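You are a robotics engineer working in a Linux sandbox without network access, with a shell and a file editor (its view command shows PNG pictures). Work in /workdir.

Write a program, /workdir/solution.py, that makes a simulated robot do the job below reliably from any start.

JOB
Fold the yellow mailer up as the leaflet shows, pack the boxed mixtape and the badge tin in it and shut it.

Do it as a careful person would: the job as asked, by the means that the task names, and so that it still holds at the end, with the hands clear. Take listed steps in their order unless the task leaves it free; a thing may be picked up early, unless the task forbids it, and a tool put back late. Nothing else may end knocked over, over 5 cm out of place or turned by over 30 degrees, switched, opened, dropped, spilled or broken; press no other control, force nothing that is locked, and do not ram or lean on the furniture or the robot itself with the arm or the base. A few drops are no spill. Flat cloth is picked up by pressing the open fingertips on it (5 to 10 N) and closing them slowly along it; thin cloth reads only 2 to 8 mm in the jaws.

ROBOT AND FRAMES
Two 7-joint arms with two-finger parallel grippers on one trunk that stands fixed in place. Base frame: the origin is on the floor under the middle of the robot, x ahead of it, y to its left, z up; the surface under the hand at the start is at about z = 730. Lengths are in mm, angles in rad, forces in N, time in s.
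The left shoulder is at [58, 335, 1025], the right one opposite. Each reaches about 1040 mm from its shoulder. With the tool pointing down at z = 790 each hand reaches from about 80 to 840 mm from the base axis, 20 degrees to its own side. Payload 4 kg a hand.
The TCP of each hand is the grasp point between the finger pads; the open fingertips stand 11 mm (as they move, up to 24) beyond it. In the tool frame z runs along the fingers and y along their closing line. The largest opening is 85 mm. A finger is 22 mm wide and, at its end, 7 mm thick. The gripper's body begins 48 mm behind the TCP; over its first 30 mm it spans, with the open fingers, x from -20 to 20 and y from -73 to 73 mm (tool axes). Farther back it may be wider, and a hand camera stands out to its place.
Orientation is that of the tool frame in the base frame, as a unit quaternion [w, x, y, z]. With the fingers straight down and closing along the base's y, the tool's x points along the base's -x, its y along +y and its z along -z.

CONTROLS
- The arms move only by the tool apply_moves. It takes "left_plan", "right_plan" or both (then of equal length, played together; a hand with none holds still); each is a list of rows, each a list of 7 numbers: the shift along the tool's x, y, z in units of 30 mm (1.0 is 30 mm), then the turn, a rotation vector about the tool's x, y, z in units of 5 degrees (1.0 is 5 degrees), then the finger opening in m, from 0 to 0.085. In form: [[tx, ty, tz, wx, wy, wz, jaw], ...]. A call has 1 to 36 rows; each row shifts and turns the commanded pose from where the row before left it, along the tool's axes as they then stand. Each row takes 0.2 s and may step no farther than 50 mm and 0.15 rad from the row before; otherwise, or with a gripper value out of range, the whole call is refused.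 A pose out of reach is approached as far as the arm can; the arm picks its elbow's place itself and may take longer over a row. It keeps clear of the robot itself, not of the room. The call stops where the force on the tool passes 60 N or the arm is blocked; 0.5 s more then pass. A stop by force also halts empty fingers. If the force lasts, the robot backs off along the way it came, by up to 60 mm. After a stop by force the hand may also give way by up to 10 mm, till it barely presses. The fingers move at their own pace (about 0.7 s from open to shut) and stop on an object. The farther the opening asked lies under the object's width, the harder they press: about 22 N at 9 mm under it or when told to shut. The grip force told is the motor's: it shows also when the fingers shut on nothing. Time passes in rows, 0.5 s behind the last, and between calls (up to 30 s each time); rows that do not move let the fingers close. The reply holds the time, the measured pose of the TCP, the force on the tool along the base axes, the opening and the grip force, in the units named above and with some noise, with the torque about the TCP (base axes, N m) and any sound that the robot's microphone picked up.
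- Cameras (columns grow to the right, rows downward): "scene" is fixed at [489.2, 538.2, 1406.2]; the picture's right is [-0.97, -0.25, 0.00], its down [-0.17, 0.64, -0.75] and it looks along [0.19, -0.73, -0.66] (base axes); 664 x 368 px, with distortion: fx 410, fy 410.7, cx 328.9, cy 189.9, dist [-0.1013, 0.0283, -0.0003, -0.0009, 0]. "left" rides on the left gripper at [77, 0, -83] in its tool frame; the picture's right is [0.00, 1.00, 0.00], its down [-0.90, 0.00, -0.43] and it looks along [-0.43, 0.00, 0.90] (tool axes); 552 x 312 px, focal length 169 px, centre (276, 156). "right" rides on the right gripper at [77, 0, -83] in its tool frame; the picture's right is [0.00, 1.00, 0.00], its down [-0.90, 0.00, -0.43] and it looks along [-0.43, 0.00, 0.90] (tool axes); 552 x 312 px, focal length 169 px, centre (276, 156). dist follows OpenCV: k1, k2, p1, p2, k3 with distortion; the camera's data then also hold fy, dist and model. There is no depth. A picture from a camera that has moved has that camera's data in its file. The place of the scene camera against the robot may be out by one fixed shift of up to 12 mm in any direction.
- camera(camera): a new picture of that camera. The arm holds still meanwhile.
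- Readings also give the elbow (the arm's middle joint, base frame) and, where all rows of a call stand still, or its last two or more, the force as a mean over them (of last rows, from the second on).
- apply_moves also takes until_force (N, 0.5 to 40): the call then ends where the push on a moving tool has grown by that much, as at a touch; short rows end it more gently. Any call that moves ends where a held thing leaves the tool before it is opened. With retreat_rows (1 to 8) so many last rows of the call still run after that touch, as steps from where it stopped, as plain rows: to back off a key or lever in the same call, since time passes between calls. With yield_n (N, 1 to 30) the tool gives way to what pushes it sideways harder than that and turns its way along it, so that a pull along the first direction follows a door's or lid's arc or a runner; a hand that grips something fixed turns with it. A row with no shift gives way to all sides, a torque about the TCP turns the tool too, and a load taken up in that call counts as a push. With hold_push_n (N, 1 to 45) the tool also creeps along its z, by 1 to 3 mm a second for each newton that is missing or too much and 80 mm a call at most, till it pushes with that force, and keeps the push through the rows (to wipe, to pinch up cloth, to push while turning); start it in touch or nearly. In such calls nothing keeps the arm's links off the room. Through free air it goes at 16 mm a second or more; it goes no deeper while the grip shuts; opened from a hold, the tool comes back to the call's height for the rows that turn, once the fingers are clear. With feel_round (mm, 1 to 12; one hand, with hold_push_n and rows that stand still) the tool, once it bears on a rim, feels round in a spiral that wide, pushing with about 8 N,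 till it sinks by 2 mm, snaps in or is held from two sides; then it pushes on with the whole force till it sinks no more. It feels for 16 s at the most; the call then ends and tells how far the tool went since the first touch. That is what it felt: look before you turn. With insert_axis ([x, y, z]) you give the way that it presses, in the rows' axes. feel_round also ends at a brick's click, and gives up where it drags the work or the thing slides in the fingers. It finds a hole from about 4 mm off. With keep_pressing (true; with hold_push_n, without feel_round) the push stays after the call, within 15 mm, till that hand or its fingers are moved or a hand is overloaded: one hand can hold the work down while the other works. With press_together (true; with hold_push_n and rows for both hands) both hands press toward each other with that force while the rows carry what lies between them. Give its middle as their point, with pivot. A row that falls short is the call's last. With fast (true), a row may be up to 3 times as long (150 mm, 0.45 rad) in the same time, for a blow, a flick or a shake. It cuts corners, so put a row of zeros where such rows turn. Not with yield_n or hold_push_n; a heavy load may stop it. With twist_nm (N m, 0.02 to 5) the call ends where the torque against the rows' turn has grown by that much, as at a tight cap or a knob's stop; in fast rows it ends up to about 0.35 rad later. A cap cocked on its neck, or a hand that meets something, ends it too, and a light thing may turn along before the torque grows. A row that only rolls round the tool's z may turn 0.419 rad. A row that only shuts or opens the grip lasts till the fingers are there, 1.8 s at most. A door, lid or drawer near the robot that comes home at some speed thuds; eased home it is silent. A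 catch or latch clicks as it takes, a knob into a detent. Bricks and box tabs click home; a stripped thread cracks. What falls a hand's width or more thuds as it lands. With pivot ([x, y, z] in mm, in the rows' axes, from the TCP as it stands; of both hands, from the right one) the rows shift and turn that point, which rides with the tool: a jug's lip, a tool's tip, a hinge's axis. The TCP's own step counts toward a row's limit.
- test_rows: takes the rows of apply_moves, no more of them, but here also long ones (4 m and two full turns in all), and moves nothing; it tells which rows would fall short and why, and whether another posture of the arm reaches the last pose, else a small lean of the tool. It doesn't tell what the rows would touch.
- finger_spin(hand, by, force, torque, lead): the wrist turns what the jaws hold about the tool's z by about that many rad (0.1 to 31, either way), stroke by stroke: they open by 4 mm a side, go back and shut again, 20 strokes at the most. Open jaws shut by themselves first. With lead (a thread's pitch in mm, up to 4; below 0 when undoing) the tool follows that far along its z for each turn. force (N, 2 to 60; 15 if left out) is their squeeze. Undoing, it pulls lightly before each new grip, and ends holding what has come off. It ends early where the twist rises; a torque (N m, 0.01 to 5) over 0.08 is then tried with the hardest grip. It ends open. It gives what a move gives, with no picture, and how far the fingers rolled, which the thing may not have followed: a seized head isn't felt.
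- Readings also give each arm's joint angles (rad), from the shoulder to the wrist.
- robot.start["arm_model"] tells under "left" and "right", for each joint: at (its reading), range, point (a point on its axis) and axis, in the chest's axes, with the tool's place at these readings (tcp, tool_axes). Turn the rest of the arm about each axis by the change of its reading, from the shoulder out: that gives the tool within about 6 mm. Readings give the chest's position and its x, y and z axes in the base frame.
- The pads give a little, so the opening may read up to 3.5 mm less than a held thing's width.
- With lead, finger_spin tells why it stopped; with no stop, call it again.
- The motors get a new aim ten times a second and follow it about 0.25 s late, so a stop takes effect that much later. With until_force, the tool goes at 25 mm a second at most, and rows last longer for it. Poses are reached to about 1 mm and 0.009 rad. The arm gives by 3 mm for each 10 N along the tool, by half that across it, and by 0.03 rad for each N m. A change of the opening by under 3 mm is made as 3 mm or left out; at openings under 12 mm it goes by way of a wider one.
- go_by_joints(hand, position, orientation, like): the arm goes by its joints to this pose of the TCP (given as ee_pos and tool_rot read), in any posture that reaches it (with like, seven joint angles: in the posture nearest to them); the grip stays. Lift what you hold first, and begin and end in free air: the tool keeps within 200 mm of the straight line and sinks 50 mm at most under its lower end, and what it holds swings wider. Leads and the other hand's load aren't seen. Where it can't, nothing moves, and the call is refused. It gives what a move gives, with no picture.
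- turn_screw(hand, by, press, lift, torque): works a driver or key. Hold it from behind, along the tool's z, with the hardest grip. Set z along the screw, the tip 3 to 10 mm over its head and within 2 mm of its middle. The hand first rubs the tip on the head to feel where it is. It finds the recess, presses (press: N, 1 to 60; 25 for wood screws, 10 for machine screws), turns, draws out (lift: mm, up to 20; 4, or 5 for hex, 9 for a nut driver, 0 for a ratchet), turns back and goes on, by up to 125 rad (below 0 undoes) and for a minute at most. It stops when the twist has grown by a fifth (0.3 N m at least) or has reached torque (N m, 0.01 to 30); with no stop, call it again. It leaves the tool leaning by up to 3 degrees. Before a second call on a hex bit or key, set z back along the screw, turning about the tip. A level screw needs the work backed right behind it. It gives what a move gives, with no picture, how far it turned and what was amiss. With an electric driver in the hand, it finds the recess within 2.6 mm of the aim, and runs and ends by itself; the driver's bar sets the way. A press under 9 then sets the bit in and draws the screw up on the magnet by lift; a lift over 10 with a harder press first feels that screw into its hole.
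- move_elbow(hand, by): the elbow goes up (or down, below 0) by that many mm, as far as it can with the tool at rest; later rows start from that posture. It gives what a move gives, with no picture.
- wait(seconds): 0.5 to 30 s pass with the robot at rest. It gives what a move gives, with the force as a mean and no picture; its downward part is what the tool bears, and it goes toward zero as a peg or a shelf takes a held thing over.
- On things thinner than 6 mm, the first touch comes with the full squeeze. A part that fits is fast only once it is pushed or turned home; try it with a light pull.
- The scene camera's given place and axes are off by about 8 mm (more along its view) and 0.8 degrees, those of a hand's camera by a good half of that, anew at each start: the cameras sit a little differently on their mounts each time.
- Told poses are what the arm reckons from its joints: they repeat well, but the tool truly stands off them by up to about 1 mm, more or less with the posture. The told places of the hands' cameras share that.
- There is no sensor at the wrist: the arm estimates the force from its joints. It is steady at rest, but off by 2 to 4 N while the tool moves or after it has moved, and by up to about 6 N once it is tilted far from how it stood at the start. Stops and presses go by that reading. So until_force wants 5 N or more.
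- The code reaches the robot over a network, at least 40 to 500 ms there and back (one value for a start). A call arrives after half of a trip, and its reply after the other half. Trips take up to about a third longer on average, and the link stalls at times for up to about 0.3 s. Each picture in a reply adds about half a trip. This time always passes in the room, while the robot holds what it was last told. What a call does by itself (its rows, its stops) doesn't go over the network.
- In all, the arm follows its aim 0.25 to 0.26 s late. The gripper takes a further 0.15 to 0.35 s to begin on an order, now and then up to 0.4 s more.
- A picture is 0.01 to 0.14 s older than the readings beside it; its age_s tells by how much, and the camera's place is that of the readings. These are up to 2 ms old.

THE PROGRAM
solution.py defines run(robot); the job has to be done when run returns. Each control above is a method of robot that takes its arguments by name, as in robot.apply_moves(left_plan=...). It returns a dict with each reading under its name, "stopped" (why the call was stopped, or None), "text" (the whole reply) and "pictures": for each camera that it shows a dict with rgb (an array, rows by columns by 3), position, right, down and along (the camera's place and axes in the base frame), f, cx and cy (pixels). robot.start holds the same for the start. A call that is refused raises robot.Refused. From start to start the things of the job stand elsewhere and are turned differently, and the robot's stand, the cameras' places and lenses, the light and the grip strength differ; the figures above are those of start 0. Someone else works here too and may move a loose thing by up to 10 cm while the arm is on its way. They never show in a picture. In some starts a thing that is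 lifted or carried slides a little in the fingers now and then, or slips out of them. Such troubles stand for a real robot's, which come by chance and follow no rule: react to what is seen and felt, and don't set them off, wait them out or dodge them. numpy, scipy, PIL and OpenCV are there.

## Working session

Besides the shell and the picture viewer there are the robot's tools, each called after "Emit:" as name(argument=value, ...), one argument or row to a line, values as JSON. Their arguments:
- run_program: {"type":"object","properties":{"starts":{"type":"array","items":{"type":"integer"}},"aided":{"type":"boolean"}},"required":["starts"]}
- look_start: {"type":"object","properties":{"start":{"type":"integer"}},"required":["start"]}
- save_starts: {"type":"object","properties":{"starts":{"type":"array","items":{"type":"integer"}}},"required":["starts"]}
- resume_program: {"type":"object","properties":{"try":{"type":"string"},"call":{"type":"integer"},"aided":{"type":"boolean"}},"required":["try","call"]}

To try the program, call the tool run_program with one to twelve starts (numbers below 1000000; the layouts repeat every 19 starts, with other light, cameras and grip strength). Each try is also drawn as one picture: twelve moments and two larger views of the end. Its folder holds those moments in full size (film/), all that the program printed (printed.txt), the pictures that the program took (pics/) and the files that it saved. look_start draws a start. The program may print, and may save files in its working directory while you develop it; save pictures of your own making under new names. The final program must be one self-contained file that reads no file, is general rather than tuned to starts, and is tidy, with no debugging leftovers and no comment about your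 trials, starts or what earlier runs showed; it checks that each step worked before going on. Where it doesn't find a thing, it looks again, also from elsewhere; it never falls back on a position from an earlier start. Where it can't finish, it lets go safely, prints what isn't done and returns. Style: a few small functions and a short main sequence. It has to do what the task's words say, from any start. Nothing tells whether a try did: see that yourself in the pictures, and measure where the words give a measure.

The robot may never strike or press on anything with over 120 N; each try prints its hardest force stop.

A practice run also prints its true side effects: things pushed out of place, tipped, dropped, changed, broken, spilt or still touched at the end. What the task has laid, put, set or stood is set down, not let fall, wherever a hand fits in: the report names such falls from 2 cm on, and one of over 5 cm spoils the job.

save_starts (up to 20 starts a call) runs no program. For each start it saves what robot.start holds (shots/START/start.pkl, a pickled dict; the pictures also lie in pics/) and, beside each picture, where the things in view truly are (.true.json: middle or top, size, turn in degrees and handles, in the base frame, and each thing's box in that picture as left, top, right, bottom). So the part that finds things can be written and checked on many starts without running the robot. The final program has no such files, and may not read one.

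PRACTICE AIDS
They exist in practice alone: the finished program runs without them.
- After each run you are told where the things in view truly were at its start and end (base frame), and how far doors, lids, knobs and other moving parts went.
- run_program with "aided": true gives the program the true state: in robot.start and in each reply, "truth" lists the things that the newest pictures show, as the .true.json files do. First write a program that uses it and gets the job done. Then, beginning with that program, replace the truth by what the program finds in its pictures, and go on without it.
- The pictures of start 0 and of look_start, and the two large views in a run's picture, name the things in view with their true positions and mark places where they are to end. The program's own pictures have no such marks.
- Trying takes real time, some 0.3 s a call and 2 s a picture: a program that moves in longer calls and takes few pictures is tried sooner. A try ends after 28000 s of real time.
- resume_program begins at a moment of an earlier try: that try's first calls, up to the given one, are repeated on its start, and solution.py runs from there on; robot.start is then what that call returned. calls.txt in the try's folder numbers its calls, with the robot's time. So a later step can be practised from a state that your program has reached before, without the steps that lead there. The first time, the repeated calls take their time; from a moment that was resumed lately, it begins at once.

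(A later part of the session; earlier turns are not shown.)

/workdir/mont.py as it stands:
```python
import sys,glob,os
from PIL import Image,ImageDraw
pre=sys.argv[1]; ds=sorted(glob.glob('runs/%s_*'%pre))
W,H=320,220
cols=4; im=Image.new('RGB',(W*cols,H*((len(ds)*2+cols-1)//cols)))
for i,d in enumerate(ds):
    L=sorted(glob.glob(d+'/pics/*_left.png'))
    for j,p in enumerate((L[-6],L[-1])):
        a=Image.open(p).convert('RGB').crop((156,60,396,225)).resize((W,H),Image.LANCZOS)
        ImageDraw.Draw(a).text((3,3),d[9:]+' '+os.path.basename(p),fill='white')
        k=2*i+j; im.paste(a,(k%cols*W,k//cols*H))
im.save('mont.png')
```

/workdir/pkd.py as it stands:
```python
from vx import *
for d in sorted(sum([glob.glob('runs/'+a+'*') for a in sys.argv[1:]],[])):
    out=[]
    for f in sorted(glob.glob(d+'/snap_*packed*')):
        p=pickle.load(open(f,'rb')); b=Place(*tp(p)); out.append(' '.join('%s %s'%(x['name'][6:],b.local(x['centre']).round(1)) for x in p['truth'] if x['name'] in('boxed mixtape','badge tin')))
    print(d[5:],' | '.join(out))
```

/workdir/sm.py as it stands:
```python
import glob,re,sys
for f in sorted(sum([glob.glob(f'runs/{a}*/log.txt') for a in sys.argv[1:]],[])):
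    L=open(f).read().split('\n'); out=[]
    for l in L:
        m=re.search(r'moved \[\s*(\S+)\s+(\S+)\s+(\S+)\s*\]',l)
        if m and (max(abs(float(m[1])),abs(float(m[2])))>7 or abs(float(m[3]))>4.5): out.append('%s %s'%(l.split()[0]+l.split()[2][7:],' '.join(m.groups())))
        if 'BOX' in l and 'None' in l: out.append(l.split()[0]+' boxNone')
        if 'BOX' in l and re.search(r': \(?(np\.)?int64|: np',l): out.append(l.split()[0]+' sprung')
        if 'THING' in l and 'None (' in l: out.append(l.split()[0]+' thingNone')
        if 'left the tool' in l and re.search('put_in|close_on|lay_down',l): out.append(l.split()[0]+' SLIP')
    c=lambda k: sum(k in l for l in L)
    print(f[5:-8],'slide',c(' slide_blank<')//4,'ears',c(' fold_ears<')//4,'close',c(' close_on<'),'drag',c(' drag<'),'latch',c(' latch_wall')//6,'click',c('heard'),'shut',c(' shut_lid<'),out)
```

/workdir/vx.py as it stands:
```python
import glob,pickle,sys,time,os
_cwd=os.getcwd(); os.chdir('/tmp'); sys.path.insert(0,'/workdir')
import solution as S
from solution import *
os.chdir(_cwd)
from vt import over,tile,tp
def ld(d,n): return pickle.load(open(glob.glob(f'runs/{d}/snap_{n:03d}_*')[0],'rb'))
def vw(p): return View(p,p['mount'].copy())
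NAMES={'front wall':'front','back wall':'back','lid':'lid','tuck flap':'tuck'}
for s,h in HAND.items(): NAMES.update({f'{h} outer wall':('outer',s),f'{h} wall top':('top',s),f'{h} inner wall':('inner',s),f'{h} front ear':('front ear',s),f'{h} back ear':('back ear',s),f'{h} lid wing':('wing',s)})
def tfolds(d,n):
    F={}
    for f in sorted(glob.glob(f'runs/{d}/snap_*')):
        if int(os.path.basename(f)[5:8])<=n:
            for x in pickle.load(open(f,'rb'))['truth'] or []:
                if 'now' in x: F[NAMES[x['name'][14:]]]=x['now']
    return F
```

Emit:
run_program(
  starts=[315,316,400,401,402,403,404,405,406,407,408,409],
  aided=true,
)

```text
start 315: the program ran to its end; ended at 429 s after 239 calls; force stops 0; side effects: none; picture: runs/081_start315/film.png
truly, at the start (base frame, mm): yellow mailer middle [602.0, -96.0, 731.0], turned -81.0 degrees; boxed mixtape middle [692.0, 231.0, 764.0], turned -63.0 degrees; yellow mailer inside top [606.0, -95.0, 733.0], turned -81.0 degrees; badge tin middle [694.0, -392.0, 740.0], turned -82.0 degrees; yellow mailer right front ear middle [546.0, -229.0, 731.0], turned to -0.0 degrees (shut 90.0, open 0.0); yellow mailer left inner wall middle [573.0, 85.0, 731.0], turned to 0.0 degrees (shut 90.0, open 0.0); yellow mailer left wall top middle [577.0, 58.0, 731.0], turned to 0.0 degrees (shut 90.0, open 0.0); yellow mailer right outer wall middle [622.0, -222.0, 731.0], turned to 0.0 degrees (shut 90.0, open 0.0); yellow mailer right wall top middle [626.0, -250.0, 731.0], turned to 0.0 degrees (shut 90.0, open 0.0); yellow mailer left outer wall middle [582.0, 31.0, 731.0], turned to 0.0 degrees (shut 90.0, open 0.0); yellow mailer left front ear middle [508.0, 13.0, 731.0],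 turned to -0.0 degrees (shut 90.0, open 0.0); yellow mailer right inner wall middle [630.0, -277.0, 731.0], turned to 0.0 degrees (shut 90.0, open 0.0); yellow mailer front wall middle [526.0, -108.0, 731.0], turned to 0.0 degrees (shut 90.0, open 0.0); yellow mailer left back ear middle [657.0, 37.0, 731.0], turned to 0.0 degrees (shut 90.0, open 0.0); yellow mailer right back ear middle [696.0, -205.0, 731.0], turned to 0.0 degrees (shut 90.0, open 0.0); yellow mailer left lid wing middle [736.0, 36.0, 731.0], turned to 0.0 degrees (shut 90.0, open 0.0)
truly, at the end (base frame, mm): yellow mailer inside top [565.0, -1.0, 733.0], turned -90.0 degrees; yellow mailer right wall top middle [560.0, -101.0, 780.0], turned to 92.5 degrees (shut 90.0, open 0.0); yellow mailer left wall top middle [562.0, 99.0, 780.0], turned to 91.4 degrees (shut 90.0, open 0.0); yellow mailer right outer wall middle [560.0, -104.0, 756.0], turned to 89.4 degrees (shut 90.0, open 0.0); yellow mailer right lid wing middle [560.0, -93.0, 762.0], turned to 88.6 degrees (shut 90.0, open 0.0); yellow mailer left outer wall middle [562.0, 103.0, 756.0], turned to 89.4 degrees (shut 90.0, open 0.0); yellow mailer right inner wall middle [560.0, -97.0, 756.0], turned to 86.7 degrees (shut 90.0, open 0.0); yellow mailer left lid wing middle [561.0, 91.0, 762.0], turned to 89.3 degrees (shut 90.0, open 0.0); yellow mailer left inner wall middle [562.0, 95.0, 756.0], turned to 87.8 degrees (shut 90.0, open 0.0); yellow mailer lid middle [561.0, -1.0, 779.0], turned to 89.8 degrees (shut 90.0, open 0.0); yellow mailer tuck flap middle [511.0, -1.0, 757.0], turned to 89.7 degrees (shut 90.0, open 0.0); yellow mailer front wall middle [508.0, -1.0, 756.0], turned to 88.9 degrees (shut 90.0, open 0.0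); yellow mailer back wall middle [613.0, -1.0, 756.0], turned to 91.5 degrees (shut 90.0, open 0.0)
truly, parts that move: yellow mailer right front ear turns from 90 (shut) to 0 (open) degrees: -0 at the start, -69.1 to 168.7 on the way, 89.4 at the end; yellow mailer left inner wall turns from 90 (shut) to 0 (open) degrees: 0 at the start, 0 to 110.4 on the way, 87.8 at the end; yellow mailer left wall top turns from 90 (shut) to 0 (open) degrees: 0 at the start, 0 to 93.5 on the way, 91.4 at the end; yellow mailer right outer wall turns from 90 (shut) to 0 (open) degrees: 0 at the start, 0 to 90.6 on the way, 89.4 at the end; yellow mailer right wall top turns from 90 (shut) to 0 (open) degrees: 0 at the start, 0 to 94 on the way, 92.5 at the end; yellow mailer left outer wall turns from 90 (shut) to 0 (open) degrees: 0 at the start, 0 to 90.6 on the way, 89.4 at the end; yellow mailer left front ear turns from 90 (shut) to 0 (open) degrees: -0 at the start, -69.1 to 164.7 on the way, 89.4 at the end; yellow mailer right inner wall turns from 90 (shut) to 0 (open) degrees: 0 at the start, 0 to 110.6 on the way, 86.7 at the end

start 316: the program ran to its end; ended at 460 s after 243 calls; force stops 0; side effects: none; picture: runs/081_start316/film.png
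truly, at the start (base frame, mm): yellow mailer middle [608.0, -48.0, 731.0], turned -109.0 degrees; boxed mixtape middle [788.0, 155.0, 764.0], turned -94.0 degrees; yellow mailer inside top [612.0, -49.0, 733.0], turned -109.0 degrees; badge tin middle [786.0, -362.0, 740.0], turned -113.0 degrees; yellow mailer left front ear middle [578.0, 93.0, 731.0], turned to -0.0 degrees (shut 90.0, open 0.0); yellow mailer left inner wall middle [669.0, 125.0, 731.0], turned to 0.0 degrees (shut 90.0, open 0.0); yellow mailer left wall top middle [660.0, 99.0, 731.0], turned to 0.0 degrees (shut 90.0, open 0.0); yellow mailer left outer wall middle [651.0, 73.0, 731.0], turned to 0.0 degrees (shut 90.0, open 0.0); yellow mailer front wall middle [536.0, -23.0, 731.0], turned to 0.0 degrees (shut 90.0, open 0.0); yellow mailer left back ear middle [720.0, 43.0, 731.0], turned to 0.0 degrees (shut 90.0, open 0.0); yellow mailer back wall middle [681.0, -74.0, 731.0], turned to -0.0 degrees (shut 90.0, open 0.0); yellow mailer right front ear middle [496.0, -138.0, 731.0], turned to -0.0 degrees (shut 90.0, open 0.0); yellow mailer left lid wing middle [790.0, 4.0, 731.0], turned to 0.0 degrees (shut 90.0, open 0.0); yellow mailer right outer wall middle [566.0, -169.0, 731.0], turned to 0.0 degrees (shut 90.0, open 0.0)
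truly, at the end (base frame, mm): yellow mailer inside top [565.0, -2.0, 733.0], turned -90.0 degrees; yellow mailer right wall top middle [562.0, -102.0, 780.0], turned to 92.4 degrees (shut 90.0, open 0.0); yellow mailer left wall top middle [561.0, 99.0, 780.0], turned to 92.3 degrees (shut 90.0, open 0.0); yellow mailer right outer wall middle [562.0, -105.0, 756.0], turned to 89.4 degrees (shut 90.0, open 0.0); yellow mailer left outer wall middle [561.0, 102.0, 756.0], turned to 89.4 degrees (shut 90.0, open 0.0); yellow mailer right lid wing middle [562.0, -94.0, 761.0], turned to 90.4 degrees (shut 90.0, open 0.0); yellow mailer right inner wall middle [562.0, -98.0, 756.0], turned to 86.7 degrees (shut 90.0, open 0.0); yellow mailer left lid wing middle [561.0, 90.0, 761.0], turned to 89.6 degrees (shut 90.0, open 0.0); yellow mailer lid middle [562.0, -2.0, 778.0], turned to 91.2 degrees (shut 90.0, open 0.0); yellow mailer front wall middle [509.0, -2.0, 756.0], turned to 89.1 degrees (shut 90.0, open 0.0); yellow mailer tuck flap middle [512.0, -2.0, 755.0], turned to 88.3 degrees (shut 90.0, open 0.0); yellow mailer back wall middle [613.0, -2.0, 756.0], turned to 91.4 degrees (shut 90.0, open 0.0)
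truly, parts that move: yellow mailer left front ear turns from 90 (shut) to 0 (open) degrees: -0 at the start, -66.3 to 165.8 on the way, 89.4 at the end; yellow mailer left inner wall turns from 90 (shut) to 0 (open) degrees: 0 at the start, 0 to 106.6 on the way, 86.9 at the end; yellow mailer left wall top turns from 90 (shut) to 0 (open) degrees: 0 at the start, 0 to 93.9 on the way, 92.3 at the end; yellow mailer left outer wall turns from 90 (shut) to 0 (open) degrees: 0 at the start, 0 to 90.6 on the way, 89.4 at the end; yellow mailer front wall turns from 90 (shut) to 0 (open) degrees: 0 at the start, -1.1 to 157.1 on the way, 89.1 at the end; yellow mailer left back ear turns from 90 (shut) to 0 (open) degrees: 0 at the start, -47.6 to 161.8 on the way, 89.5 at the end; yellow mailer back wall turns from 90 (shut) to 0 (open) degrees: -0 at the start, -0.5 to 152.4 on the way, 91.4 at the end; yellow mailer right front ear turns from 90 (shut) to 0 (open) degrees: -0 at the start, -66.3 to 164.4 on the way, 89.4 at the end

start 400: the program ran to its end; ended at 444 s after 229 calls; force stops 0; side effects: none; picture: runs/081_start400/film.png
truly, at the start (base frame, mm): yellow mailer middle [623.0, 18.0, 731.0], turned -105.0 degrees; boxed mixtape middle [864.0, 165.0, 764.0], turned -95.0 degrees; yellow mailer inside top [627.0, 17.0, 733.0], turned -105.0 degrees; badge tin middle [657.0, -257.0, 740.0], turned -101.0 degrees; yellow mailer left front ear middle [581.0, 156.0, 731.0], turned to -0.0 degrees (shut 90.0, open 0.0); yellow mailer right inner wall middle [576.0, -159.0, 731.0], turned to 0.0 degrees (shut 90.0, open 0.0); yellow mailer right wall top middle [583.0, -132.0, 731.0], turned to 0.0 degrees (shut 90.0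, open 0.0); yellow mailer left inner wall middle [670.0, 195.0, 731.0], turned to 0.0 degrees (shut 90.0, open 0.0); yellow mailer left wall top middle [663.0, 169.0, 731.0], turned to 0.0 degrees (shut 90.0, open 0.0); yellow mailer left outer wall middle [656.0, 142.0, 731.0], turned to 0.0 degrees (shut 90.0, open 0.0); yellow mailer right front ear middle [518.0, -81.0, 731.0], turned to -0.0 degrees (shut 90.0, open 0.0); yellow mailer front wall middle [549.0, 38.0, 731.0], turned to 0.0 degrees (shut 90.0, open 0.0); yellow mailer right outer wall middle [590.0, -105.0, 731.0], turned to 0.0 degrees (shut 90.0, open 0.0); yellow mailer right back ear middle [664.0, -119.0, 731.0], turned to 0.0 degrees (shut 90.0, open 0.0); yellow mailer left back ear middle [727.0, 117.0, 731.0], turned to 0.0 degrees (shut 90.0, open 0.0); yellow mailer right lid wing middle [743.0, -127.0, 731.0], turned to 0.0 degrees (shut 90.0, open 0.0)
truly, at the end (base frame, mm): yellow mailer inside top [565.0, 2.0, 733.0], turned -89.0 degrees; yellow mailer left wall top middle [560.0, 102.0, 780.0], turned to 91.2 degrees (shut 90.0, open 0.0); yellow mailer right wall top middle [563.0, -98.0, 780.0], turned to 92.8 degrees (shut 90.0, open 0.0); yellow mailer left outer wall middle [560.0, 105.0, 756.0], turned to 89.4 degrees (shut 90.0, open 0.0); yellow mailer left lid wing middle [560.0, 94.0, 761.0], turned to 88.8 degrees (shut 90.0, open 0.0); yellow mailer right outer wall middle [563.0, -102.0, 756.0], turned to 89.4 degrees (shut 90.0, open 0.0); yellow mailer right lid wing middle [562.0, -90.0, 761.0], turned to 89.7 degrees (shut 90.0, open 0.0); yellow mailer right inner wall middle [563.0, -95.0, 756.0], turned to 86.4 degrees (shut 90.0, open 0.0); yellow mailer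 lid middle [562.0, 2.0, 778.0], turned to 91.0 degrees (shut 90.0, open 0.0); yellow mailer front wall middle [508.0, 1.0, 756.0], turned to 89.0 degrees (shut 90.0, open 0.0); yellow mailer back wall middle [613.0, 3.0, 756.0], turned to 91.5 degrees (shut 90.0, open 0.0)
truly, parts that move: yellow mailer left front ear turns from 90 (shut) to 0 (open) degrees: -0 at the start, -63.4 to 168.2 on the way, 89.4 at the end; yellow mailer right inner wall turns from 90 (shut) to 0 (open) degrees: 0 at the start, 0 to 109.9 on the way, 86.4 at the end; yellow mailer right wall top turns from 90 (shut) to 0 (open) degrees: 0 at the start, 0 to 94.2 on the way, 92.8 at the end; yellow mailer left inner wall turns from 90 (shut) to 0 (open) degrees: 0 at the start, 0 to 110.7 on the way, 87.9 at the end; yellow mailer left wall top turns from 90 (shut) to 0 (open) degrees: 0 at the start, 0 to 93.4 on the way, 91.2 at the end; yellow mailer left outer wall turns from 90 (shut) to 0 (open) degrees: 0 at the start, 0 to 90.6 on the way, 89.4 at the end; yellow mailer right front ear turns from 90 (shut) to 0 (open) degrees: -0 at the start, -63.4 to 164.6 on the way, 89.4 at the end; yellow mailer front wall turns from 90 (shut) to 0 (open) degrees: 0 at the start, -0.9 to 156.2 on the way, 89 at the end

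start 401: the program ran to its end; ended at 481 s after 252 calls; force stops 0; side effects: none; picture: runs/081_start401/film.png
truly, at the start (base frame, mm): yellow mailer middle [594.0, -140.0, 731.0], turned -111.0 degrees; boxed mixtape middle [813.0, 123.0, 764.0], turned -87.0 degrees; yellow mailer inside top [598.0, -141.0, 733.0], turned -111.0 degrees; badge tin middle [763.0, -424.0, 740.0], turned -53.0 degrees
truly, at the end (base frame, mm): yellow mailer inside top [565.0, 0.0, 733.0], turned -90.0 degrees; yellow mailer right wall top middle [561.0, -101.0, 780.0], turned to 92.7 degrees (shut 90.0, open 0.0); yellow mailer left wall top middle [561.0, 100.0, 780.0], turned to 90.8 degrees (shut 90.0, open 0.0); yellow mailer right outer wall middle [561.0, -104.0, 756.0], turned to 89.4 degrees (shut 90.0, open 0.0); yellow mailer left outer wall middle [561.0, 103.0, 756.0], turned to 89.4 degrees (shut 90.0, open 0.0); yellow mailer right lid wing middle [561.0, -92.0, 761.0], turned to 90.3 degrees (shut 90.0, open 0.0); yellow mailer left lid wing middle [560.0, 92.0, 761.0], turned to 88.6 degrees (shut 90.0, open 0.0); yellow mailer right inner wall middle [561.0, -97.0, 756.0], turned to 86.5 degrees (shut 90.0, open 0.0); yellow mailer left inner wall middle [561.0, 96.0, 756.0], turned to 88.4 degrees (shut 90.0, open 0.0); yellow mailer lid middle [561.0, 0.0, 779.0], turned to 90.2 degrees (shut 90.0, open 0.0); yellow mailer tuck flap middle [511.0, -1.0, 756.0], turned to 89.3 degrees (shut 90.0, open 0.0); yellow mailer front wall middle [508.0, 0.0, 756.0], turned to 89.0 degrees (shut 90.0, open 0.0); yellow mailer back wall middle [613.0, 0.0, 756.0], turned to 91.5 degrees (shut 90.0, open 0.0)
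truly, parts that move: yellow mailer left front ear turns from 90 (shut) to 0 (open) degrees: -0 at the start, -64.5 to 166 on the way, 89.4 at the end; yellow mailer left inner wall turns from 90 (shut) to 0 (open) degrees: 0 at the start, 0 to 110.4 on the way, 88.4 at the end; yellow mailer left wall top turns from 90 (shut) to 0 (open) degrees: 0 at the start, -0.1 to 92.9 on the way, 90.8 at the end; yellow mailer left outer wall turns from 90 (shut) to 0 (open) degrees: 0 at the start, 0 to 90.6 on the way, 89.4 at the end; yellow mailer front wall turns from 90 (shut) to 0 (open) degrees: 0 at the start, -1.2 to 156.5 on the way, 89 at the end; yellow mailer left back ear turns from 90 (shut) to 0 (open) degrees: 0 at the start, -47.4 to 161.7 on the way, 89.5 at the end; yellow mailer right front ear turns from 90 (shut) to 0 (open) degrees: -0 at the start, -64.5 to 164.7 on the way, 89.4 at the end; yellow mailer right outer wall turns from 90 (shut) to 0 (open) degrees: 0 at the start, 0 to 90.6 on the way, 89.4 at the end

start 402: the program ran to its end; ended at 452 s after 236 calls; force stops 0; side effects: none; picture: runs/081_start402/film.png
truly, at the start (base frame, mm): yellow mailer middle [634.0, 4.0, 731.0], turned -110.0 degrees; boxed mixtape middle [691.0, 276.0, 764.0], turned -58.0 degrees; yellow mailer inside top [638.0, 2.0, 733.0], turned -110.0 degrees; badge tin middle [747.0, -341.0, 740.0], turned -85.0 degrees; yellow mailer left front ear middle [605.0, 145.0, 731.0], turned to -0.0 degrees (shut 90.0, open 0.0); yellow mailer left inner wall middle [696.0, 176.0, 731.0], turned to 0.0 degrees (shut 90.0, open 0.0); yellow mailer left wall top middle [687.0, 150.0, 731.0], turned to 0.0 degrees (shut 90.0, open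 0.0); yellow mailer left outer wall middle [678.0, 124.0, 731.0], turned to 0.0 degrees (shut 90.0, open 0.0); yellow mailer front wall middle [562.0, 30.0, 731.0], turned to 0.0 degrees (shut 90.0, open 0.0); yellow mailer left back ear middle [747.0, 93.0, 731.0], turned to 0.0 degrees (shut 90.0, open 0.0); yellow mailer back wall middle [707.0, -23.0, 731.0], turned to -0.0 degrees (shut 90.0, open 0.0); yellow mailer left lid wing middle [816.0, 54.0, 731.0], turned to 0.0 degrees (shut 90.0, open 0.0); yellow mailer right front ear middle [521.0, -86.0, 731.0], turned to -0.0 degrees (shut 90.0, open 0.0); yellow mailer lid middle [778.0, -48.0, 731.0], turned to -0.0 degrees (shut 90.0, open 0.0); yellow mailer right outer wall middle [591.0, -117.0, 731.0], turned to 0.0 degrees (shut 90.0, open 0.0)
truly, at the end (base frame, mm): yellow mailer inside top [571.0, 2.0, 733.0], turned -90.0 degrees; yellow mailer left wall top middle [567.0, 102.0, 780.0], turned to 91.8 degrees (shut 90.0, open 0.0); yellow mailer right wall top middle [567.0, -99.0, 780.0], turned to 92.1 degrees (shut 90.0, open 0.0); yellow mailer left outer wall middle [567.0, 105.0, 756.0], turned to 89.4 degrees (shut 90.0, open 0.0); yellow mailer right outer wall middle [567.0, -102.0, 756.0], turned to 89.4 degrees (shut 90.0, open 0.0); yellow mailer left lid wing middle [567.0, 93.0, 761.0], turned to 90.9 degrees (shut 90.0, open 0.0); yellow mailer right lid wing middle [567.0, -91.0, 761.0], turned to 89.4 degrees (shut 90.0, open 0.0); yellow mailer right inner wall middle [567.0, -95.0, 756.0], turned to 87.1 degrees (shut 90.0, open 0.0); yellow mailer lid middle [568.0, 2.0, 779.0], turned to 90.5 degrees (shut 90.0, open 0.0); yellow mailer tuck flap middle [517.0, 1.0, 756.0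], turned to 89.0 degrees (shut 90.0, open 0.0); yellow mailer front wall middle [514.0, 2.0, 756.0], turned to 89.2 degrees (shut 90.0, open 0.0); yellow mailer back wall middle [619.0, 1.0, 756.0], turned to 91.3 degrees (shut 90.0, open 0.0)
truly, parts that move: yellow mailer left front ear turns from 90 (shut) to 0 (open) degrees: -0 at the start, -51.3 to 166.2 on the way, 89.4 at the end; yellow mailer left inner wall turns from 90 (shut) to 0 (open) degrees: 0 at the start, 0 to 109.7 on the way, 87.4 at the end; yellow mailer left wall top turns from 90 (shut) to 0 (open) degrees: 0 at the start, -0.1 to 93.6 on the way, 91.8 at the end; yellow mailer left outer wall turns from 90 (shut) to 0 (open) degrees: 0 at the start, 0 to 90.5 on the way, 89.4 at the end; yellow mailer front wall turns from 90 (shut) to 0 (open) degrees: 0 at the start, -0.9 to 152.6 on the way, 89.2 at the end; yellow mailer left back ear turns from 90 (shut) to 0 (open) degrees: 0 at the start, -46.4 to 160.6 on the way, 89.5 at the end; yellow mailer back wall turns from 90 (shut) to 0 (open) degrees: -0 at the start, -0.4 to 152.5 on the way, 91.3 at the end; yellow mailer left lid wing turns from 90 (shut) to 0 (open) degrees: 0 at the start, -1.8 to 172 on the way, 90.9 at the end

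start 403: the program ran to its end; ended at 440 s after 241 calls; force stops 0; side effects: none; picture: runs/081_start403/film.png
truly, at the start (base frame, mm): yellow mailer middle [619.0, -1.0, 731.0], turned -93.0 degrees; boxed mixtape middle [876.0, 204.0, 764.0], turned -106.0 degrees; yellow mailer inside top [623.0, -2.0, 733.0], turned -93.0 degrees; badge tin middle [735.0, -231.0, 740.0], turned -75.0 degrees; yellow mailer left front ear middle [549.0, 125.0, 731.0], turned to -0.0 degrees (shut 90.0, open 0.0); yellow mailer left inner wall middle [627.0, 182.0, 731.0], turned to 0.0 degrees (shut 90.0, open 0.0); yellow mailer left wall top middle [626.0, 154.0, 731.0], turned to 0.0 degrees (shut 90.0, open 0.0); yellow mailer left outer wall middle [624.0, 127.0, 731.0], turned to 0.0 degrees (shut 90.0, open 0.0); yellow mailer front wall middle [542.0, 2.0, 731.0], turned to 0.0 degrees (shut 90.0, open 0.0); yellow mailer left back ear middle [700.0, 118.0, 731.0], turned to 0.0 degrees (shut 90.0, open 0.0); yellow mailer back wall middle [696.0, -5.0, 731.0], turned to -0.0 degrees (shut 90.0, open 0.0); yellow mailer left lid wing middle [777.0, 101.0, 731.0], turned to 0.0 degrees (shut 90.0, open 0.0)
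truly, at the end (base frame, mm): yellow mailer inside top [566.0, 1.0, 733.0], turned -89.0 degrees; yellow mailer left wall top middle [560.0, 101.0, 780.0], turned to 92.4 degrees (shut 90.0, open 0.0); yellow mailer right wall top middle [564.0, -99.0, 780.0], turned to 90.8 degrees (shut 90.0, open 0.0); yellow mailer left outer wall middle [560.0, 105.0, 756.0], turned to 89.4 degrees (shut 90.0, open 0.0); yellow mailer right outer wall middle [564.0, -103.0, 756.0], turned to 89.4 degrees (shut 90.0, open 0.0); yellow mailer left lid wing middle [560.0, 93.0, 761.0], turned to 89.8 degrees (shut 90.0, open 0.0); yellow mailer left inner wall middle [560.0, 97.0, 756.0], turned to 86.8 degrees (shut 90.0, open 0.0); yellow mailer right lid wing middle [564.0, -91.0, 761.0], turned to 88.7 degrees (shut 90.0, open 0.0); yellow mailer right inner wall middle [564.0, -95.0, 756.0], turned to 88.4 degrees (shut 90.0, open 0.0); yellow mailer lid middle [563.0, 1.0, 778.0], turned to 91.1 degrees (shut 90.0, open 0.0); yellow mailer front wall middle [509.0, 0.0, 756.0], turned to 89.0 degrees (shut 90.0, open 0.0); yellow mailer back wall middle [614.0, 2.0, 756.0], turned to 91.5 degrees (shut 90.0, open 0.0)
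truly, parts that move: yellow mailer left front ear turns from 90 (shut) to 0 (open) degrees: -0 at the start, -70 to 169.7 on the way, 89.4 at the end; yellow mailer left inner wall turns from 90 (shut) to 0 (open) degrees: 0 at the start, 0 to 109.8 on the way, 86.8 at the end; yellow mailer left wall top turns from 90 (shut) to 0 (open) degrees: 0 at the start, -0.2 to 93.9 on the way, 92.4 at the end; yellow mailer left outer wall turns from 90 (shut) to 0 (open) degrees: 0 at the start, 0 to 90.5 on the way, 89.4 at the end; yellow mailer front wall turns from 90 (shut) to 0 (open) degrees: 0 at the start, -1.1 to 158.2 on the way, 89 at the end; yellow mailer left back ear turns from 90 (shut) to 0 (open) degrees: 0 at the start, -47.4 to 159.8 on the way, 89.5 at the end; yellow mailer back wall turns from 90 (shut) to 0 (open) degrees: -0 at the start, -0.5 to 152.3 on the way, 91.5 at the end; yellow mailer left lid wing turns from 90 (shut) to 0 (open) degrees: 0 at the start, -2.7 to 172 on the way, 89.8 at the end

start 404: the program ran to its end; ended at 498 s after 240 calls; force stops 0; side effects: none; picture: runs/081_start404/film.png
truly, at the start (base frame, mm): yellow mailer middle [609.0, -90.0, 731.0], turned -86.0 degrees; boxed mixtape middle [705.0, 257.0, 764.0], turned -105.0 degrees; yellow mailer inside top [613.0, -90.0, 733.0], turned -86.0 degrees; badge tin middle [773.0, -296.0, 740.0], turned -113.0 degrees; yellow mailer left inner wall middle [597.0, 93.0, 731.0], turned to 0.0 degrees (shut 90.0, open 0.0); yellow mailer left wall top middle [599.0, 65.0, 731.0], turned to 0.0 degrees (shut 90.0, open 0.0); yellow mailer left front ear middle [525.0, 27.0, 731.0], turned to -0.0 degrees (shut 90.0, open 0.0);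 yellow mailer left outer wall middle [600.0, 38.0, 731.0], turned to 0.0 degrees (shut 90.0, open 0.0); yellow mailer left back ear middle [676.0, 37.0, 731.0], turned to 0.0 degrees (shut 90.0, open 0.0); yellow mailer front wall middle [533.0, -96.0, 731.0], turned to 0.0 degrees (shut 90.0, open 0.0); yellow mailer left lid wing middle [755.0, 30.0, 731.0], turned to 0.0 degrees (shut 90.0, open 0.0); yellow mailer back wall middle [686.0, -85.0, 731.0], turned to -0.0 degrees (shut 90.0, open 0.0); yellow mailer lid middle [762.0, -79.0, 731.0], turned to -0.0 degrees (shut 90.0, open 0.0); yellow mailer right front ear middle [543.0, -218.0, 731.0], turned to -0.0 degrees (shut 90.0, open 0.0); yellow mailer right outer wall middle [618.0, -218.0, 731.0], turned to 0.0 degrees (shut 90.0, open 0.0); yellow mailer tuck flap middle [833.0, -75.0, 731.0], turned to -0.0 degrees (shut 90.0, open 0.0)
truly, at the end (base frame, mm): yellow mailer inside top [563.0, 0.0, 733.0], turned -91.0 degrees; yellow mailer left wall top middle [560.0, 100.0, 780.0], turned to 91.1 degrees (shut 90.0, open 0.0); yellow mailer right wall top middle [558.0, -100.0, 780.0], turned to 93.1 degrees (shut 90.0, open 0.0); yellow mailer left outer wall middle [560.0, 104.0, 756.0], turned to 89.4 degrees (shut 90.0, open 0.0); yellow mailer right outer wall middle [558.0, -104.0, 756.0], turned to 89.4 degrees (shut 90.0, open 0.0); yellow mailer right lid wing middle [558.0, -92.0, 761.0], turned to 89.3 degrees (shut 90.0, open 0.0); yellow mailer left lid wing middle [560.0, 92.0, 761.0], turned to 91.6 degrees (shut 90.0, open 0.0); yellow mailer right inner wall middle [558.0, -96.0, 756.0], turned to 86.0 degrees (shut 90.0, open 0.0); yellow mailer lid middle [560.0, 0.0, 779.0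], turned to 90.4 degrees (shut 90.0, open 0.0); yellow mailer tuck flap middle [509.0, 0.0, 756.0], turned to 89.2 degrees (shut 90.0, open 0.0); yellow mailer front wall middle [506.0, 1.0, 756.0], turned to 89.0 degrees (shut 90.0, open 0.0); yellow mailer back wall middle [611.0, 0.0, 756.0], turned to 91.5 degrees (shut 90.0, open 0.0)
truly, parts that move: yellow mailer left inner wall turns from 90 (shut) to 0 (open) degrees: 0 at the start, 0 to 110 on the way, 88 at the end; yellow mailer left wall top turns from 90 (shut) to 0 (open) degrees: 0 at the start, 0 to 93.4 on the way, 91.1 at the end; yellow mailer left front ear turns from 90 (shut) to 0 (open) degrees: -0 at the start, -64.7 to 166.8 on the way, 89.4 at the end; yellow mailer left outer wall turns from 90 (shut) to 0 (open) degrees: 0 at the start, 0 to 90.6 on the way, 89.4 at the end; yellow mailer left back ear turns from 90 (shut) to 0 (open) degrees: 0 at the start, -48 to 160.3 on the way, 89.5 at the end; yellow mailer front wall turns from 90 (shut) to 0 (open) degrees: 0 at the start, -1 to 156.6 on the way, 89 at the end; yellow mailer left lid wing turns from 90 (shut) to 0 (open) degrees: 0 at the start, -1.6 to 172 on the way, 91.6 at the end; yellow mailer back wall turns from 90 (shut) to 0 (open) degrees: -0 at the start, -0.5 to 152.7 on the way, 91.5 at the end

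start 405: the program ran to its end; ended at 540 s after 248 calls; force stops 0; side effects: none; picture: runs/081_start405/film.png
truly, at the start (base frame, mm): yellow mailer middle [587.0, 86.0, 731.0], turned -81.0 degrees; boxed mixtape middle [788.0, 279.0, 764.0], turned -55.0 degrees; yellow mailer inside top [591.0, 86.0, 733.0], turned -81.0 degrees; badge tin middle [688.0, -223.0, 740.0], turned -74.0 degrees; yellow mailer left inner wall middle [559.0, 267.0, 731.0], turned to 0.0 degrees (shut 90.0, open 0.0); yellow mailer left wall top middle [563.0, 240.0, 731.0], turned to 0.0 degrees (shut 90.0, open 0.0); yellow mailer left front ear middle [493.0, 195.0, 731.0], turned to -0.0 degrees (shut 90.0, open 0.0); yellow mailer left outer wall middle [567.0, 212.0, 731.0], turned to 0.0 degrees (shut 90.0, open 0.0); yellow mailer left back ear middle [643.0, 219.0, 731.0], turned to 0.0 degrees (shut 90.0, open 0.0); yellow mailer right front ear middle [531.0, -47.0, 731.0], turned to -0.0 degrees (shut 90.0, open 0.0); yellow mailer left lid wing middle [722.0, 218.0, 731.0], turned to 0.0 degrees (shut 90.0, open 0.0); yellow mailer right inner wall middle [615.0, -95.0, 731.0], turned to 0.0 degrees (shut 90.0, open 0.0); yellow mailer front wall middle [511.0, 74.0, 731.0], turned to 0.0 degrees (shut 90.0, open 0.0); yellow mailer right wall top middle [611.0, -68.0, 731.0], turned to 0.0 degrees (shut 90.0, open 0.0); yellow mailer right outer wall middle [607.0, -41.0, 731.0], turned to 0.0 degrees (shut 90.0, open 0.0); yellow mailer back wall middle [663.0, 98.0, 731.0], turned to -0.0 degrees (shut 90.0, open 0.0)
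truly, at the end (base frame, mm): yellow mailer inside top [564.0, -1.0, 733.0], turned -89.0 degrees; yellow mailer right wall top middle [562.0, -101.0, 780.0], turned to 92.6 degrees (shut 90.0, open 0.0); yellow mailer left wall top middle [558.0, 100.0, 780.0], turned to 92.3 degrees (shut 90.0, open 0.0); yellow mailer right outer wall middle [562.0, -104.0, 756.0], turned to 89.4 degrees (shut 90.0, open 0.0); yellow mailer left outer wall middle [558.0, 103.0, 756.0], turned to 89.4 degrees (shut 90.0, open 0.0); yellow mailer right lid wing middle [562.0, -93.0, 761.0], turned to 90.1 degrees (shut 90.0, open 0.0); yellow mailer right inner wall middle [562.0, -97.0, 756.0], turned to 86.5 degrees (shut 90.0, open 0.0); yellow mailer left lid wing middle [558.0, 91.0, 761.0], turned to 91.7 degrees (shut 90.0, open 0.0); yellow mailer left inner wall middle [558.0, 96.0, 756.0], turned to 86.9 degrees (shut 90.0, open 0.0); yellow mailer lid middle [560.0, -1.0, 778.0], turned to 91.1 degrees (shut 90.0, open 0.0); yellow mailer front wall middle [507.0, -2.0, 756.0], turned to 89.1 degrees (shut 90.0, open 0.0); yellow mailer back wall middle [612.0, 0.0, 756.0], turned to 91.4 degrees (shut 90.0, open 0.0)
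truly, parts that move: yellow mailer left inner wall turns from 90 (shut) to 0 (open) degrees: 0 at the start, 0 to 109.8 on the way, 86.9 at the end; yellow mailer left wall top turns from 90 (shut) to 0 (open) degrees: 0 at the start, 0 to 94 on the way, 92.3 at the end; yellow mailer left front ear turns from 90 (shut) to 0 (open) degrees: -0 at the start, -67 to 166.3 on the way, 89.4 at the end; yellow mailer left outer wall turns from 90 (shut) to 0 (open) degrees: 0 at the start, 0 to 90.5 on the way, 89.4 at the end; yellow mailer left back ear turns from 90 (shut) to 0 (open) degrees: 0 at the start, -45.6 to 162.8 on the way, 89.5 at the end; yellow mailer right front ear turns from 90 (shut) to 0 (open) degrees: -0 at the start, -67 to 163.6 on the way, 89.4 at the end; yellow mailer left lid wing turns from 90 (shut) to 0 (open) degrees: 0 at the start, -5.4 to 164.7 on the way, 91.7 at the end; yellow mailer right inner wall turns from 90 (shut) to 0 (open) degrees: 0 at the start, 0 to 109.2 on the way, 86.5 at the end

start 406: the program ran to its end; ended at 502 s after 234 calls; force stops 0; side effects: none; picture: runs/081_start406/film.png
truly, at the start (base frame, mm): yellow mailer middle [625.0, -74.0, 731.0], turned -110.0 degrees; boxed mixtape middle [701.0, 241.0, 764.0], turned -92.0 degrees; yellow mailer inside top [629.0, -75.0, 733.0], turned -110.0 degrees; badge tin middle [713.0, -390.0, 740.0], turned -114.0 degrees; yellow mailer right inner wall middle [561.0, -246.0, 731.0], turned to 0.0 degrees (shut 90.0, open 0.0); yellow mailer right wall top middle [571.0, -220.0, 731.0], turned to 0.0 degrees (shut 90.0, open 0.0); yellow mailer right outer wall middle [580.0, -194.0, 731.0], turned to 0.0 degrees (shut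 90.0, open 0.0); yellow mailer right back ear middle [653.0, -215.0, 731.0], turned to 0.0 degrees (shut 90.0, open 0.0); yellow mailer right front ear middle [511.0, -162.0, 731.0], turned to -0.0 degrees (shut 90.0, open 0.0); yellow mailer right lid wing middle [731.0, -230.0, 731.0], turned to 0.0 degrees (shut 90.0, open 0.0); yellow mailer back wall middle [697.0, -101.0, 731.0], turned to -0.0 degrees (shut 90.0, open 0.0); yellow mailer front wall middle [553.0, -47.0, 731.0], turned to 0.0 degrees (shut 90.0, open 0.0); yellow mailer lid middle [768.0, -127.0, 731.0], turned to -0.0 degrees (shut 90.0, open 0.0); yellow mailer tuck flap middle [835.0, -153.0, 731.0], turned to -0.0 degrees (shut 90.0, open 0.0); yellow mailer left outer wall middle [670.0, 46.0, 731.0], turned to 0.0 degrees (shut 90.0, open 0.0); yellow mailer left back ear middle [739.0, 14.0, 731.0], turned to 0.0 degrees (shut 90.0, open 0.0)
truly, at the end (base frame, mm): yellow mailer inside top [564.0, 0.0, 733.0], turned -89.0 degrees; yellow mailer left wall top middle [559.0, 100.0, 780.0], turned to 91.9 degrees (shut 90.0, open 0.0); yellow mailer right wall top middle [561.0, -100.0, 780.0], turned to 93.8 degrees (shut 90.0, open 0.0); yellow mailer left outer wall middle [559.0, 104.0, 756.0], turned to 89.4 degrees (shut 90.0, open 0.0); yellow mailer right outer wall middle [561.0, -103.0, 756.0], turned to 89.4 degrees (shut 90.0, open 0.0); yellow mailer left lid wing middle [558.0, 91.0, 762.0], turned to 92.2 degrees (shut 90.0, open 0.0); yellow mailer right lid wing middle [560.0, -92.0, 762.0], turned to 89.4 degrees (shut 90.0, open 0.0); yellow mailer right inner wall middle [561.0, -96.0, 756.0], turned to 85.4 degrees (shut 90.0, open 0.0); yellow mailer lid middle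 [560.0, 0.0, 779.0], turned to 90.0 degrees (shut 90.0, open 0.0); yellow mailer tuck flap middle [510.0, -1.0, 757.0], turned to 89.5 degrees (shut 90.0, open 0.0); yellow mailer front wall middle [507.0, 0.0, 756.0], turned to 89.0 degrees (shut 90.0, open 0.0); yellow mailer back wall middle [612.0, 1.0, 756.0], turned to 91.5 degrees (shut 90.0, open 0.0)
truly, parts that move: yellow mailer right inner wall turns from 90 (shut) to 0 (open) degrees: 0 at the start, 0 to 110.3 on the way, 85.4 at the end; yellow mailer right wall top turns from 90 (shut) to 0 (open) degrees: 0 at the start, -0.1 to 95.1 on the way, 93.8 at the end; yellow mailer right outer wall turns from 90 (shut) to 0 (open) degrees: 0 at the start, 0 to 90.6 on the way, 89.4 at the end; yellow mailer right back ear turns from 90 (shut) to 0 (open) degrees: 0 at the start, -51.4 to 160.6 on the way, 89.5 at the end; yellow mailer right front ear turns from 90 (shut) to 0 (open) degrees: -0 at the start, -65.2 to 165.2 on the way, 89.4 at the end; yellow mailer right lid wing turns from 90 (shut) to 0 (open) degrees: 0 at the start, 0 to 165.3 on the way, 89.4 at the end; yellow mailer back wall turns from 90 (shut) to 0 (open) degrees: -0 at the start, -0.6 to 152.5 on the way, 91.5 at the end; yellow mailer front wall turns from 90 (shut) to 0 (open) degrees: 0 at the start, -1.2 to 156.7 on the way, 89 at the end

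start 407: the program ran to its end; ended at 422 s after 230 calls; force stops 0; side effects: none; picture: runs/081_start407/film.png
truly, at the start (base frame, mm): yellow mailer middle [603.0, -83.0, 731.0], turned -104.0 degrees; boxed mixtape middle [728.0, 287.0, 764.0], turned -72.0 degrees; yellow mailer inside top [607.0, -84.0, 733.0], turned -104.0 degrees; badge tin middle [664.0, -338.0, 740.0], turned -65.0 degrees; yellow mailer right front ear middle [500.0, -184.0, 731.0], turned to -0.0 degrees (shut 90.0, open 0.0); yellow mailer right wall top middle [566.0, -235.0, 731.0], turned to 0.0 degrees (shut 90.0, open 0.0); yellow mailer right inner wall middle [560.0, -261.0, 731.0], turned to 0.0 degrees (shut 90.0, open 0.0); yellow mailer right outer wall middle [573.0, -208.0, 731.0], turned to 0.0 degrees (shut 90.0, open 0.0); yellow mailer right back ear middle [647.0, -220.0, 731.0], turned to 0.0 degrees (shut 90.0, open 0.0); yellow mailer front wall middle [528.0, -65.0, 731.0], turned to 0.0 degrees (shut 90.0, open 0.0); yellow mailer back wall middle [678.0, -101.0, 731.0], turned to -0.0 degrees (shut 90.0, open 0.0); yellow mailer right lid wing middle [726.0, -226.0, 731.0], turned to 0.0 degrees (shut 90.0, open 0.0); yellow mailer lid middle [751.0, -119.0, 731.0], turned to -0.0 degrees (shut 90.0, open 0.0); yellow mailer left front ear middle [558.0, 54.0, 731.0], turned to -0.0 degrees (shut 90.0, open 0.0); yellow mailer left outer wall middle [633.0, 41.0, 731.0], turned to 0.0 degrees (shut 90.0, open 0.0)
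truly, at the end (base frame, mm): yellow mailer inside top [566.0, 0.0, 733.0], turned -90.0 degrees; yellow mailer left wall top middle [562.0, 100.0, 780.0], turned to 91.8 degrees (shut 90.0, open 0.0); yellow mailer right wall top middle [563.0, -100.0, 780.0], turned to 92.4 degrees (shut 90.0, open 0.0); yellow mailer left outer wall middle [562.0, 104.0, 756.0], turned to 89.4 degrees (shut 90.0, open 0.0); yellow mailer right outer wall middle [563.0, -103.0, 756.0], turned to 89.4 degrees (shut 90.0, open 0.0); yellow mailer left lid wing middle [562.0, 93.0, 761.0], turned to 88.6 degrees (shut 90.0, open 0.0); yellow mailer right lid wing middle [563.0, -91.0, 761.0], turned to 91.0 degrees (shut 90.0, open 0.0); yellow mailer right inner wall middle [563.0, -96.0, 756.0], turned to 86.7 degrees (shut 90.0, open 0.0); yellow mailer lid middle [563.0, 0.0, 779.0], turned to 90.7 degrees (shut 90.0, open 0.0); yellow mailer front wall middle [509.0, 0.0, 756.0], turned to 89.0 degrees (shut 90.0, open 0.0); yellow mailer tuck flap middle [512.0, 0.0, 756.0], turned to 88.8 degrees (shut 90.0, open 0.0); yellow mailer back wall middle [614.0, 1.0, 756.0], turned to 91.5 degrees (shut 90.0, open 0.0)
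truly, parts that move: yellow mailer right front ear turns from 90 (shut) to 0 (open) degrees: -0 at the start, -66 to 164.6 on the way, 89.4 at the end; yellow mailer right wall top turns from 90 (shut) to 0 (open) degrees: 0 at the start, -0.1 to 93.8 on the way, 92.4 at the end; yellow mailer right inner wall turns from 90 (shut) to 0 (open) degrees: 0 at the start, 0 to 109.8 on the way, 86.7 at the end; yellow mailer right outer wall turns from 90 (shut) to 0 (open) degrees: 0 at the start, 0 to 90.6 on the way, 89.4 at the end; yellow mailer right back ear turns from 90 (shut) to 0 (open) degrees: 0 at the start, -50.6 to 160.5 on the way, 89.5 at the end; yellow mailer front wall turns from 90 (shut) to 0 (open) degrees: 0 at the start, -0.7 to 157 on the way, 89 at the end; yellow mailer back wall turns from 90 (shut) to 0 (open) degrees: -0 at the start, -0.4 to 152.3 on the way, 91.5 at the end; yellow mailer right lid wing turns from 90 (shut) to 0 (open) degrees: 0 at the start, -0.1 to 166.8 on the way, 91 at the end

start 408: the program ran to its end; ended at 432 s after 235 calls; force stops 0; side effects: none; picture: runs/081_start408/film.png
truly, at the start (base frame, mm): yellow mailer middle [605.0, 106.0, 731.0], turned -59.0 degrees; boxed mixtape middle [720.0, 364.0, 764.0], turned -123.0 degrees; yellow mailer inside top [608.0, 108.0, 733.0], turned -59.0 degrees; badge tin middle [741.0, -243.0, 740.0], turned -72.0 degrees; yellow mailer right front ear middle [604.0, -38.0, 731.0], turned to -0.0 degrees (shut 90.0, open 0.0); yellow mailer left inner wall middle [509.0, 263.0, 731.0], turned to 0.0 degrees (shut 90.0, open 0.0); yellow mailer left wall top middle [524.0, 239.0, 731.0], turned to 0.0 degrees (shut 90.0, open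 0.0); yellow mailer left outer wall middle [538.0, 216.0, 731.0], turned to 0.0 degrees (shut 90.0, open 0.0); yellow mailer left front ear middle [476.0, 172.0, 731.0], turned to -0.0 degrees (shut 90.0, open 0.0); yellow mailer right inner wall middle [700.0, -50.0, 731.0], turned to 0.0 degrees (shut 90.0, open 0.0); yellow mailer right wall top middle [686.0, -27.0, 731.0], turned to 0.0 degrees (shut 90.0, open 0.0); yellow mailer right outer wall middle [671.0, -3.0, 731.0], turned to 0.0 degrees (shut 90.0, open 0.0); yellow mailer left back ear middle [605.0, 250.0, 731.0], turned to 0.0 degrees (shut 90.0, open 0.0); yellow mailer front wall middle [539.0, 66.0, 731.0], turned to 0.0 degrees (shut 90.0, open 0.0); yellow mailer left lid wing middle [679.0, 280.0, 731.0], turned to 0.0 degrees (shut 90.0, open 0.0); yellow mailer right back ear middle [733.0, 41.0, 731.0], turned to 0.0 degrees (shut 90.0, open 0.0)
truly, at the end (base frame, mm): yellow mailer inside top [564.0, 0.0, 733.0], turned -88.0 degrees; yellow mailer left wall top middle [556.0, 100.0, 780.0], turned to 91.9 degrees (shut 90.0, open 0.0); yellow mailer right wall top middle [563.0, -100.0, 780.0], turned to 92.3 degrees (shut 90.0, open 0.0); yellow mailer left outer wall middle [556.0, 103.0, 756.0], turned to 89.4 degrees (shut 90.0, open 0.0); yellow mailer right outer wall middle [563.0, -104.0, 756.0], turned to 89.4 degrees (shut 90.0, open 0.0); yellow mailer left lid wing middle [556.0, 92.0, 761.0], turned to 88.8 degrees (shut 90.0, open 0.0); yellow mailer right lid wing middle [563.0, -92.0, 761.0], turned to 89.7 degrees (shut 90.0, open 0.0); yellow mailer right inner wall middle [563.0, -97.0, 756.0], turned to 86.8 degrees (shut 90.0, open 0.0); yellow mailer lid middle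 [560.0, 0.0, 778.0], turned to 90.9 degrees (shut 90.0, open 0.0); yellow mailer front wall middle [507.0, -2.0, 756.0], turned to 89.0 degrees (shut 90.0, open 0.0); yellow mailer back wall middle [612.0, 2.0, 756.0], turned to 91.5 degrees (shut 90.0, open 0.0)
truly, parts that move: yellow mailer right front ear turns from 90 (shut) to 0 (open) degrees: -0 at the start, -66.9 to 166.2 on the way, 89.5 at the end; yellow mailer left inner wall turns from 90 (shut) to 0 (open) degrees: 0 at the start, 0 to 111.4 on the way, 87.2 at the end; yellow mailer left wall top turns from 90 (shut) to 0 (open) degrees: 0 at the start, 0 to 93.7 on the way, 91.9 at the end; yellow mailer left outer wall turns from 90 (shut) to 0 (open) degrees: 0 at the start, 0 to 90.5 on the way, 89.4 at the end; yellow mailer left front ear turns from 90 (shut) to 0 (open) degrees: -0 at the start, -66.9 to 171.4 on the way, 89.4 at the end; yellow mailer right inner wall turns from 90 (shut) to 0 (open) degrees: 0 at the start, 0 to 107.3 on the way, 86.8 at the end; yellow mailer right wall top turns from 90 (shut) to 0 (open) degrees: 0 at the start, -0.1 to 93.9 on the way, 92.3 at the end; yellow mailer right outer wall turns from 90 (shut) to 0 (open) degrees: 0 at the start, 0 to 90.6 on the way, 89.4 at the end

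start 409: the program ran to its end; ended at 508 s after 241 calls; force stops 0; side effects: none; picture: runs/081_start409/film.png
truly, at the start (base frame, mm): yellow mailer middle [597.0, -97.0, 731.0], turned -87.0 degrees; boxed mixtape middle [690.0, 230.0, 764.0], turned -59.0 degrees; yellow mailer inside top [601.0, -97.0, 733.0], turned -87.0 degrees; badge tin middle [812.0, -269.0, 740.0], turned -78.0 degrees; yellow mailer right front ear middle [529.0, -224.0, 731.0], turned to -0.0 degrees (shut 90.0, open 0.0); yellow mailer right inner wall middle [608.0, -280.0, 731.0], turned to 0.0 degrees (shut 90.0, open 0.0); yellow mailer right wall top middle [606.0, -253.0, 731.0], turned to 0.0 degrees (shut 90.0, open 0.0); yellow mailer right outer wall middle [605.0, -225.0, 731.0], turned to 0.0 degrees (shut 90.0, open 0.0); yellow mailer front wall middle [521.0, -102.0, 731.0], turned to 0.0 degrees (shut 90.0, open 0.0); yellow mailer right back ear middle [680.0, -215.0, 731.0], turned to 0.0 degrees (shut 90.0, open 0.0); yellow mailer left inner wall middle [587.0, 85.0, 731.0], turned to 0.0 degrees (shut 90.0, open 0.0); yellow mailer left wall top middle [588.0, 58.0, 731.0], turned to 0.0 degrees (shut 90.0, open 0.0); yellow mailer left front ear middle [515.0, 21.0, 731.0], turned to -0.0 degrees (shut 90.0, open 0.0); yellow mailer left outer wall middle [590.0, 30.0, 731.0], turned to 0.0 degrees (shut 90.0, open 0.0); yellow mailer back wall middle [674.0, -93.0, 731.0], turned to -0.0 degrees (shut 90.0, open 0.0); yellow mailer right lid wing middle [757.0, -198.0, 731.0], turned to 0.0 degrees (shut 90.0, open 0.0)
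truly, at the end (base frame, mm): yellow mailer inside top [567.0, 1.0, 733.0], turned -92.0 degrees; yellow mailer left wall top middle [567.0, 101.0, 780.0], turned to 92.1 degrees (shut 90.0, open 0.0); yellow mailer right wall top middle [560.0, -99.0, 780.0], turned to 92.8 degrees (shut 90.0, open 0.0); yellow mailer left outer wall middle [567.0, 104.0, 756.0], turned to 89.4 degrees (shut 90.0, open 0.0); yellow mailer right outer wall middle [560.0, -103.0, 756.0], turned to 89.4 degrees (shut 90.0, open 0.0); yellow mailer right lid wing middle [560.0, -91.0, 761.0], turned to 90.6 degrees (shut 90.0, open 0.0); yellow mailer left lid wing middle [566.0, 92.0, 761.0], turned to 92.0 degrees (shut 90.0, open 0.0); yellow mailer right inner wall middle [560.0, -96.0, 756.0], turned to 86.3 degrees (shut 90.0, open 0.0); yellow mailer lid middle [564.0, 1.0, 779.0], turned to 90.8 degrees (shut 90.0, open 0.0); yellow mailer front wall middle [511.0, 3.0, 756.0], turned to 89.1 degrees (shut 90.0, open 0.0); yellow mailer back wall middle [615.0, -1.0, 756.0], turned to 91.4 degrees (shut 90.0, open 0.0)
truly, parts that move: yellow mailer right front ear turns from 90 (shut) to 0 (open) degrees: -0 at the start, -69.1 to 162.8 on the way, 89.4 at the end; yellow mailer right inner wall turns from 90 (shut) to 0 (open) degrees: 0 at the start, 0 to 109.6 on the way, 86.3 at the end; yellow mailer right wall top turns from 90 (shut) to 0 (open) degrees: 0 at the start, 0 to 94 on the way, 92.8 at the end; yellow mailer right outer wall turns from 90 (shut) to 0 (open) degrees: 0 at the start, 0 to 90.6 on the way, 89.4 at the end; yellow mailer front wall turns from 90 (shut) to 0 (open) degrees: 0 at the start, -0.9 to 157.9 on the way, 89.1 at the end; yellow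 mailer right back ear turns from 90 (shut) to 0 (open) degrees: 0 at the start, -49.3 to 162.9 on the way, 89.5 at the end; yellow mailer left inner wall turns from 90 (shut) to 0 (open) degrees: 0 at the start, 0 to 109.2 on the way, 87.1 at the end; yellow mailer left wall top turns from 90 (shut) to 0 (open) degrees: 0 at the start, 0 to 93.8 on the way, 92.1 at the end
```

```bash
cd /workdir; python sm.py 081; cat runs/081_*/printed.txt; python pkd.py 081 2>&1 | tail -30; python mont.py 081
```

```text
081_start315 slide 1 ears 2 close 8 drag 0 latch 1 click 2 shut 4 ['134 SLIP']
081_start316 slide 1 ears 2 close 6 drag 4 latch 1 click 2 shut 5 ['27 thingNone']
081_start400 slide 1 ears 2 close 6 drag 0 latch 1 click 2 shut 5 []
081_start401 slide 1 ears 2 close 6 drag 4 latch 1 click 2 shut 5 []
081_start402 slide 1 ears 2 close 6 drag 0 latch 1 click 2 shut 5 []
081_start403 slide 1 ears 2 close 6 drag 0 latch 1 click 2 shut 5 []
081_start404 slide 1 ears 2 close 6 drag 4 latch 1 click 2 shut 5 []
081_start405 slide 1 ears 2 close 6 drag 4 latch 1 click 2 shut 5 []
081_start406 slide 1 ears 2 close 6 drag 0 latch 1 click 2 shut 5 []
081_start407 slide 1 ears 2 close 6 drag 0 latch 1 click 2 shut 5 []
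081_start408 slide 1 ears 3 close 6 drag 0 latch 1 click 2 shut 5 []
081_start409 slide 1 ears 2 close 6 drag 4 latch 1 click 2 shut 5 []
081_start315 
081_start316 
081_start400 
081_start401 
081_start402 
081_start403 
081_start404 
081_start405 
081_start406 
081_start407 
081_start408 
081_start409 
```

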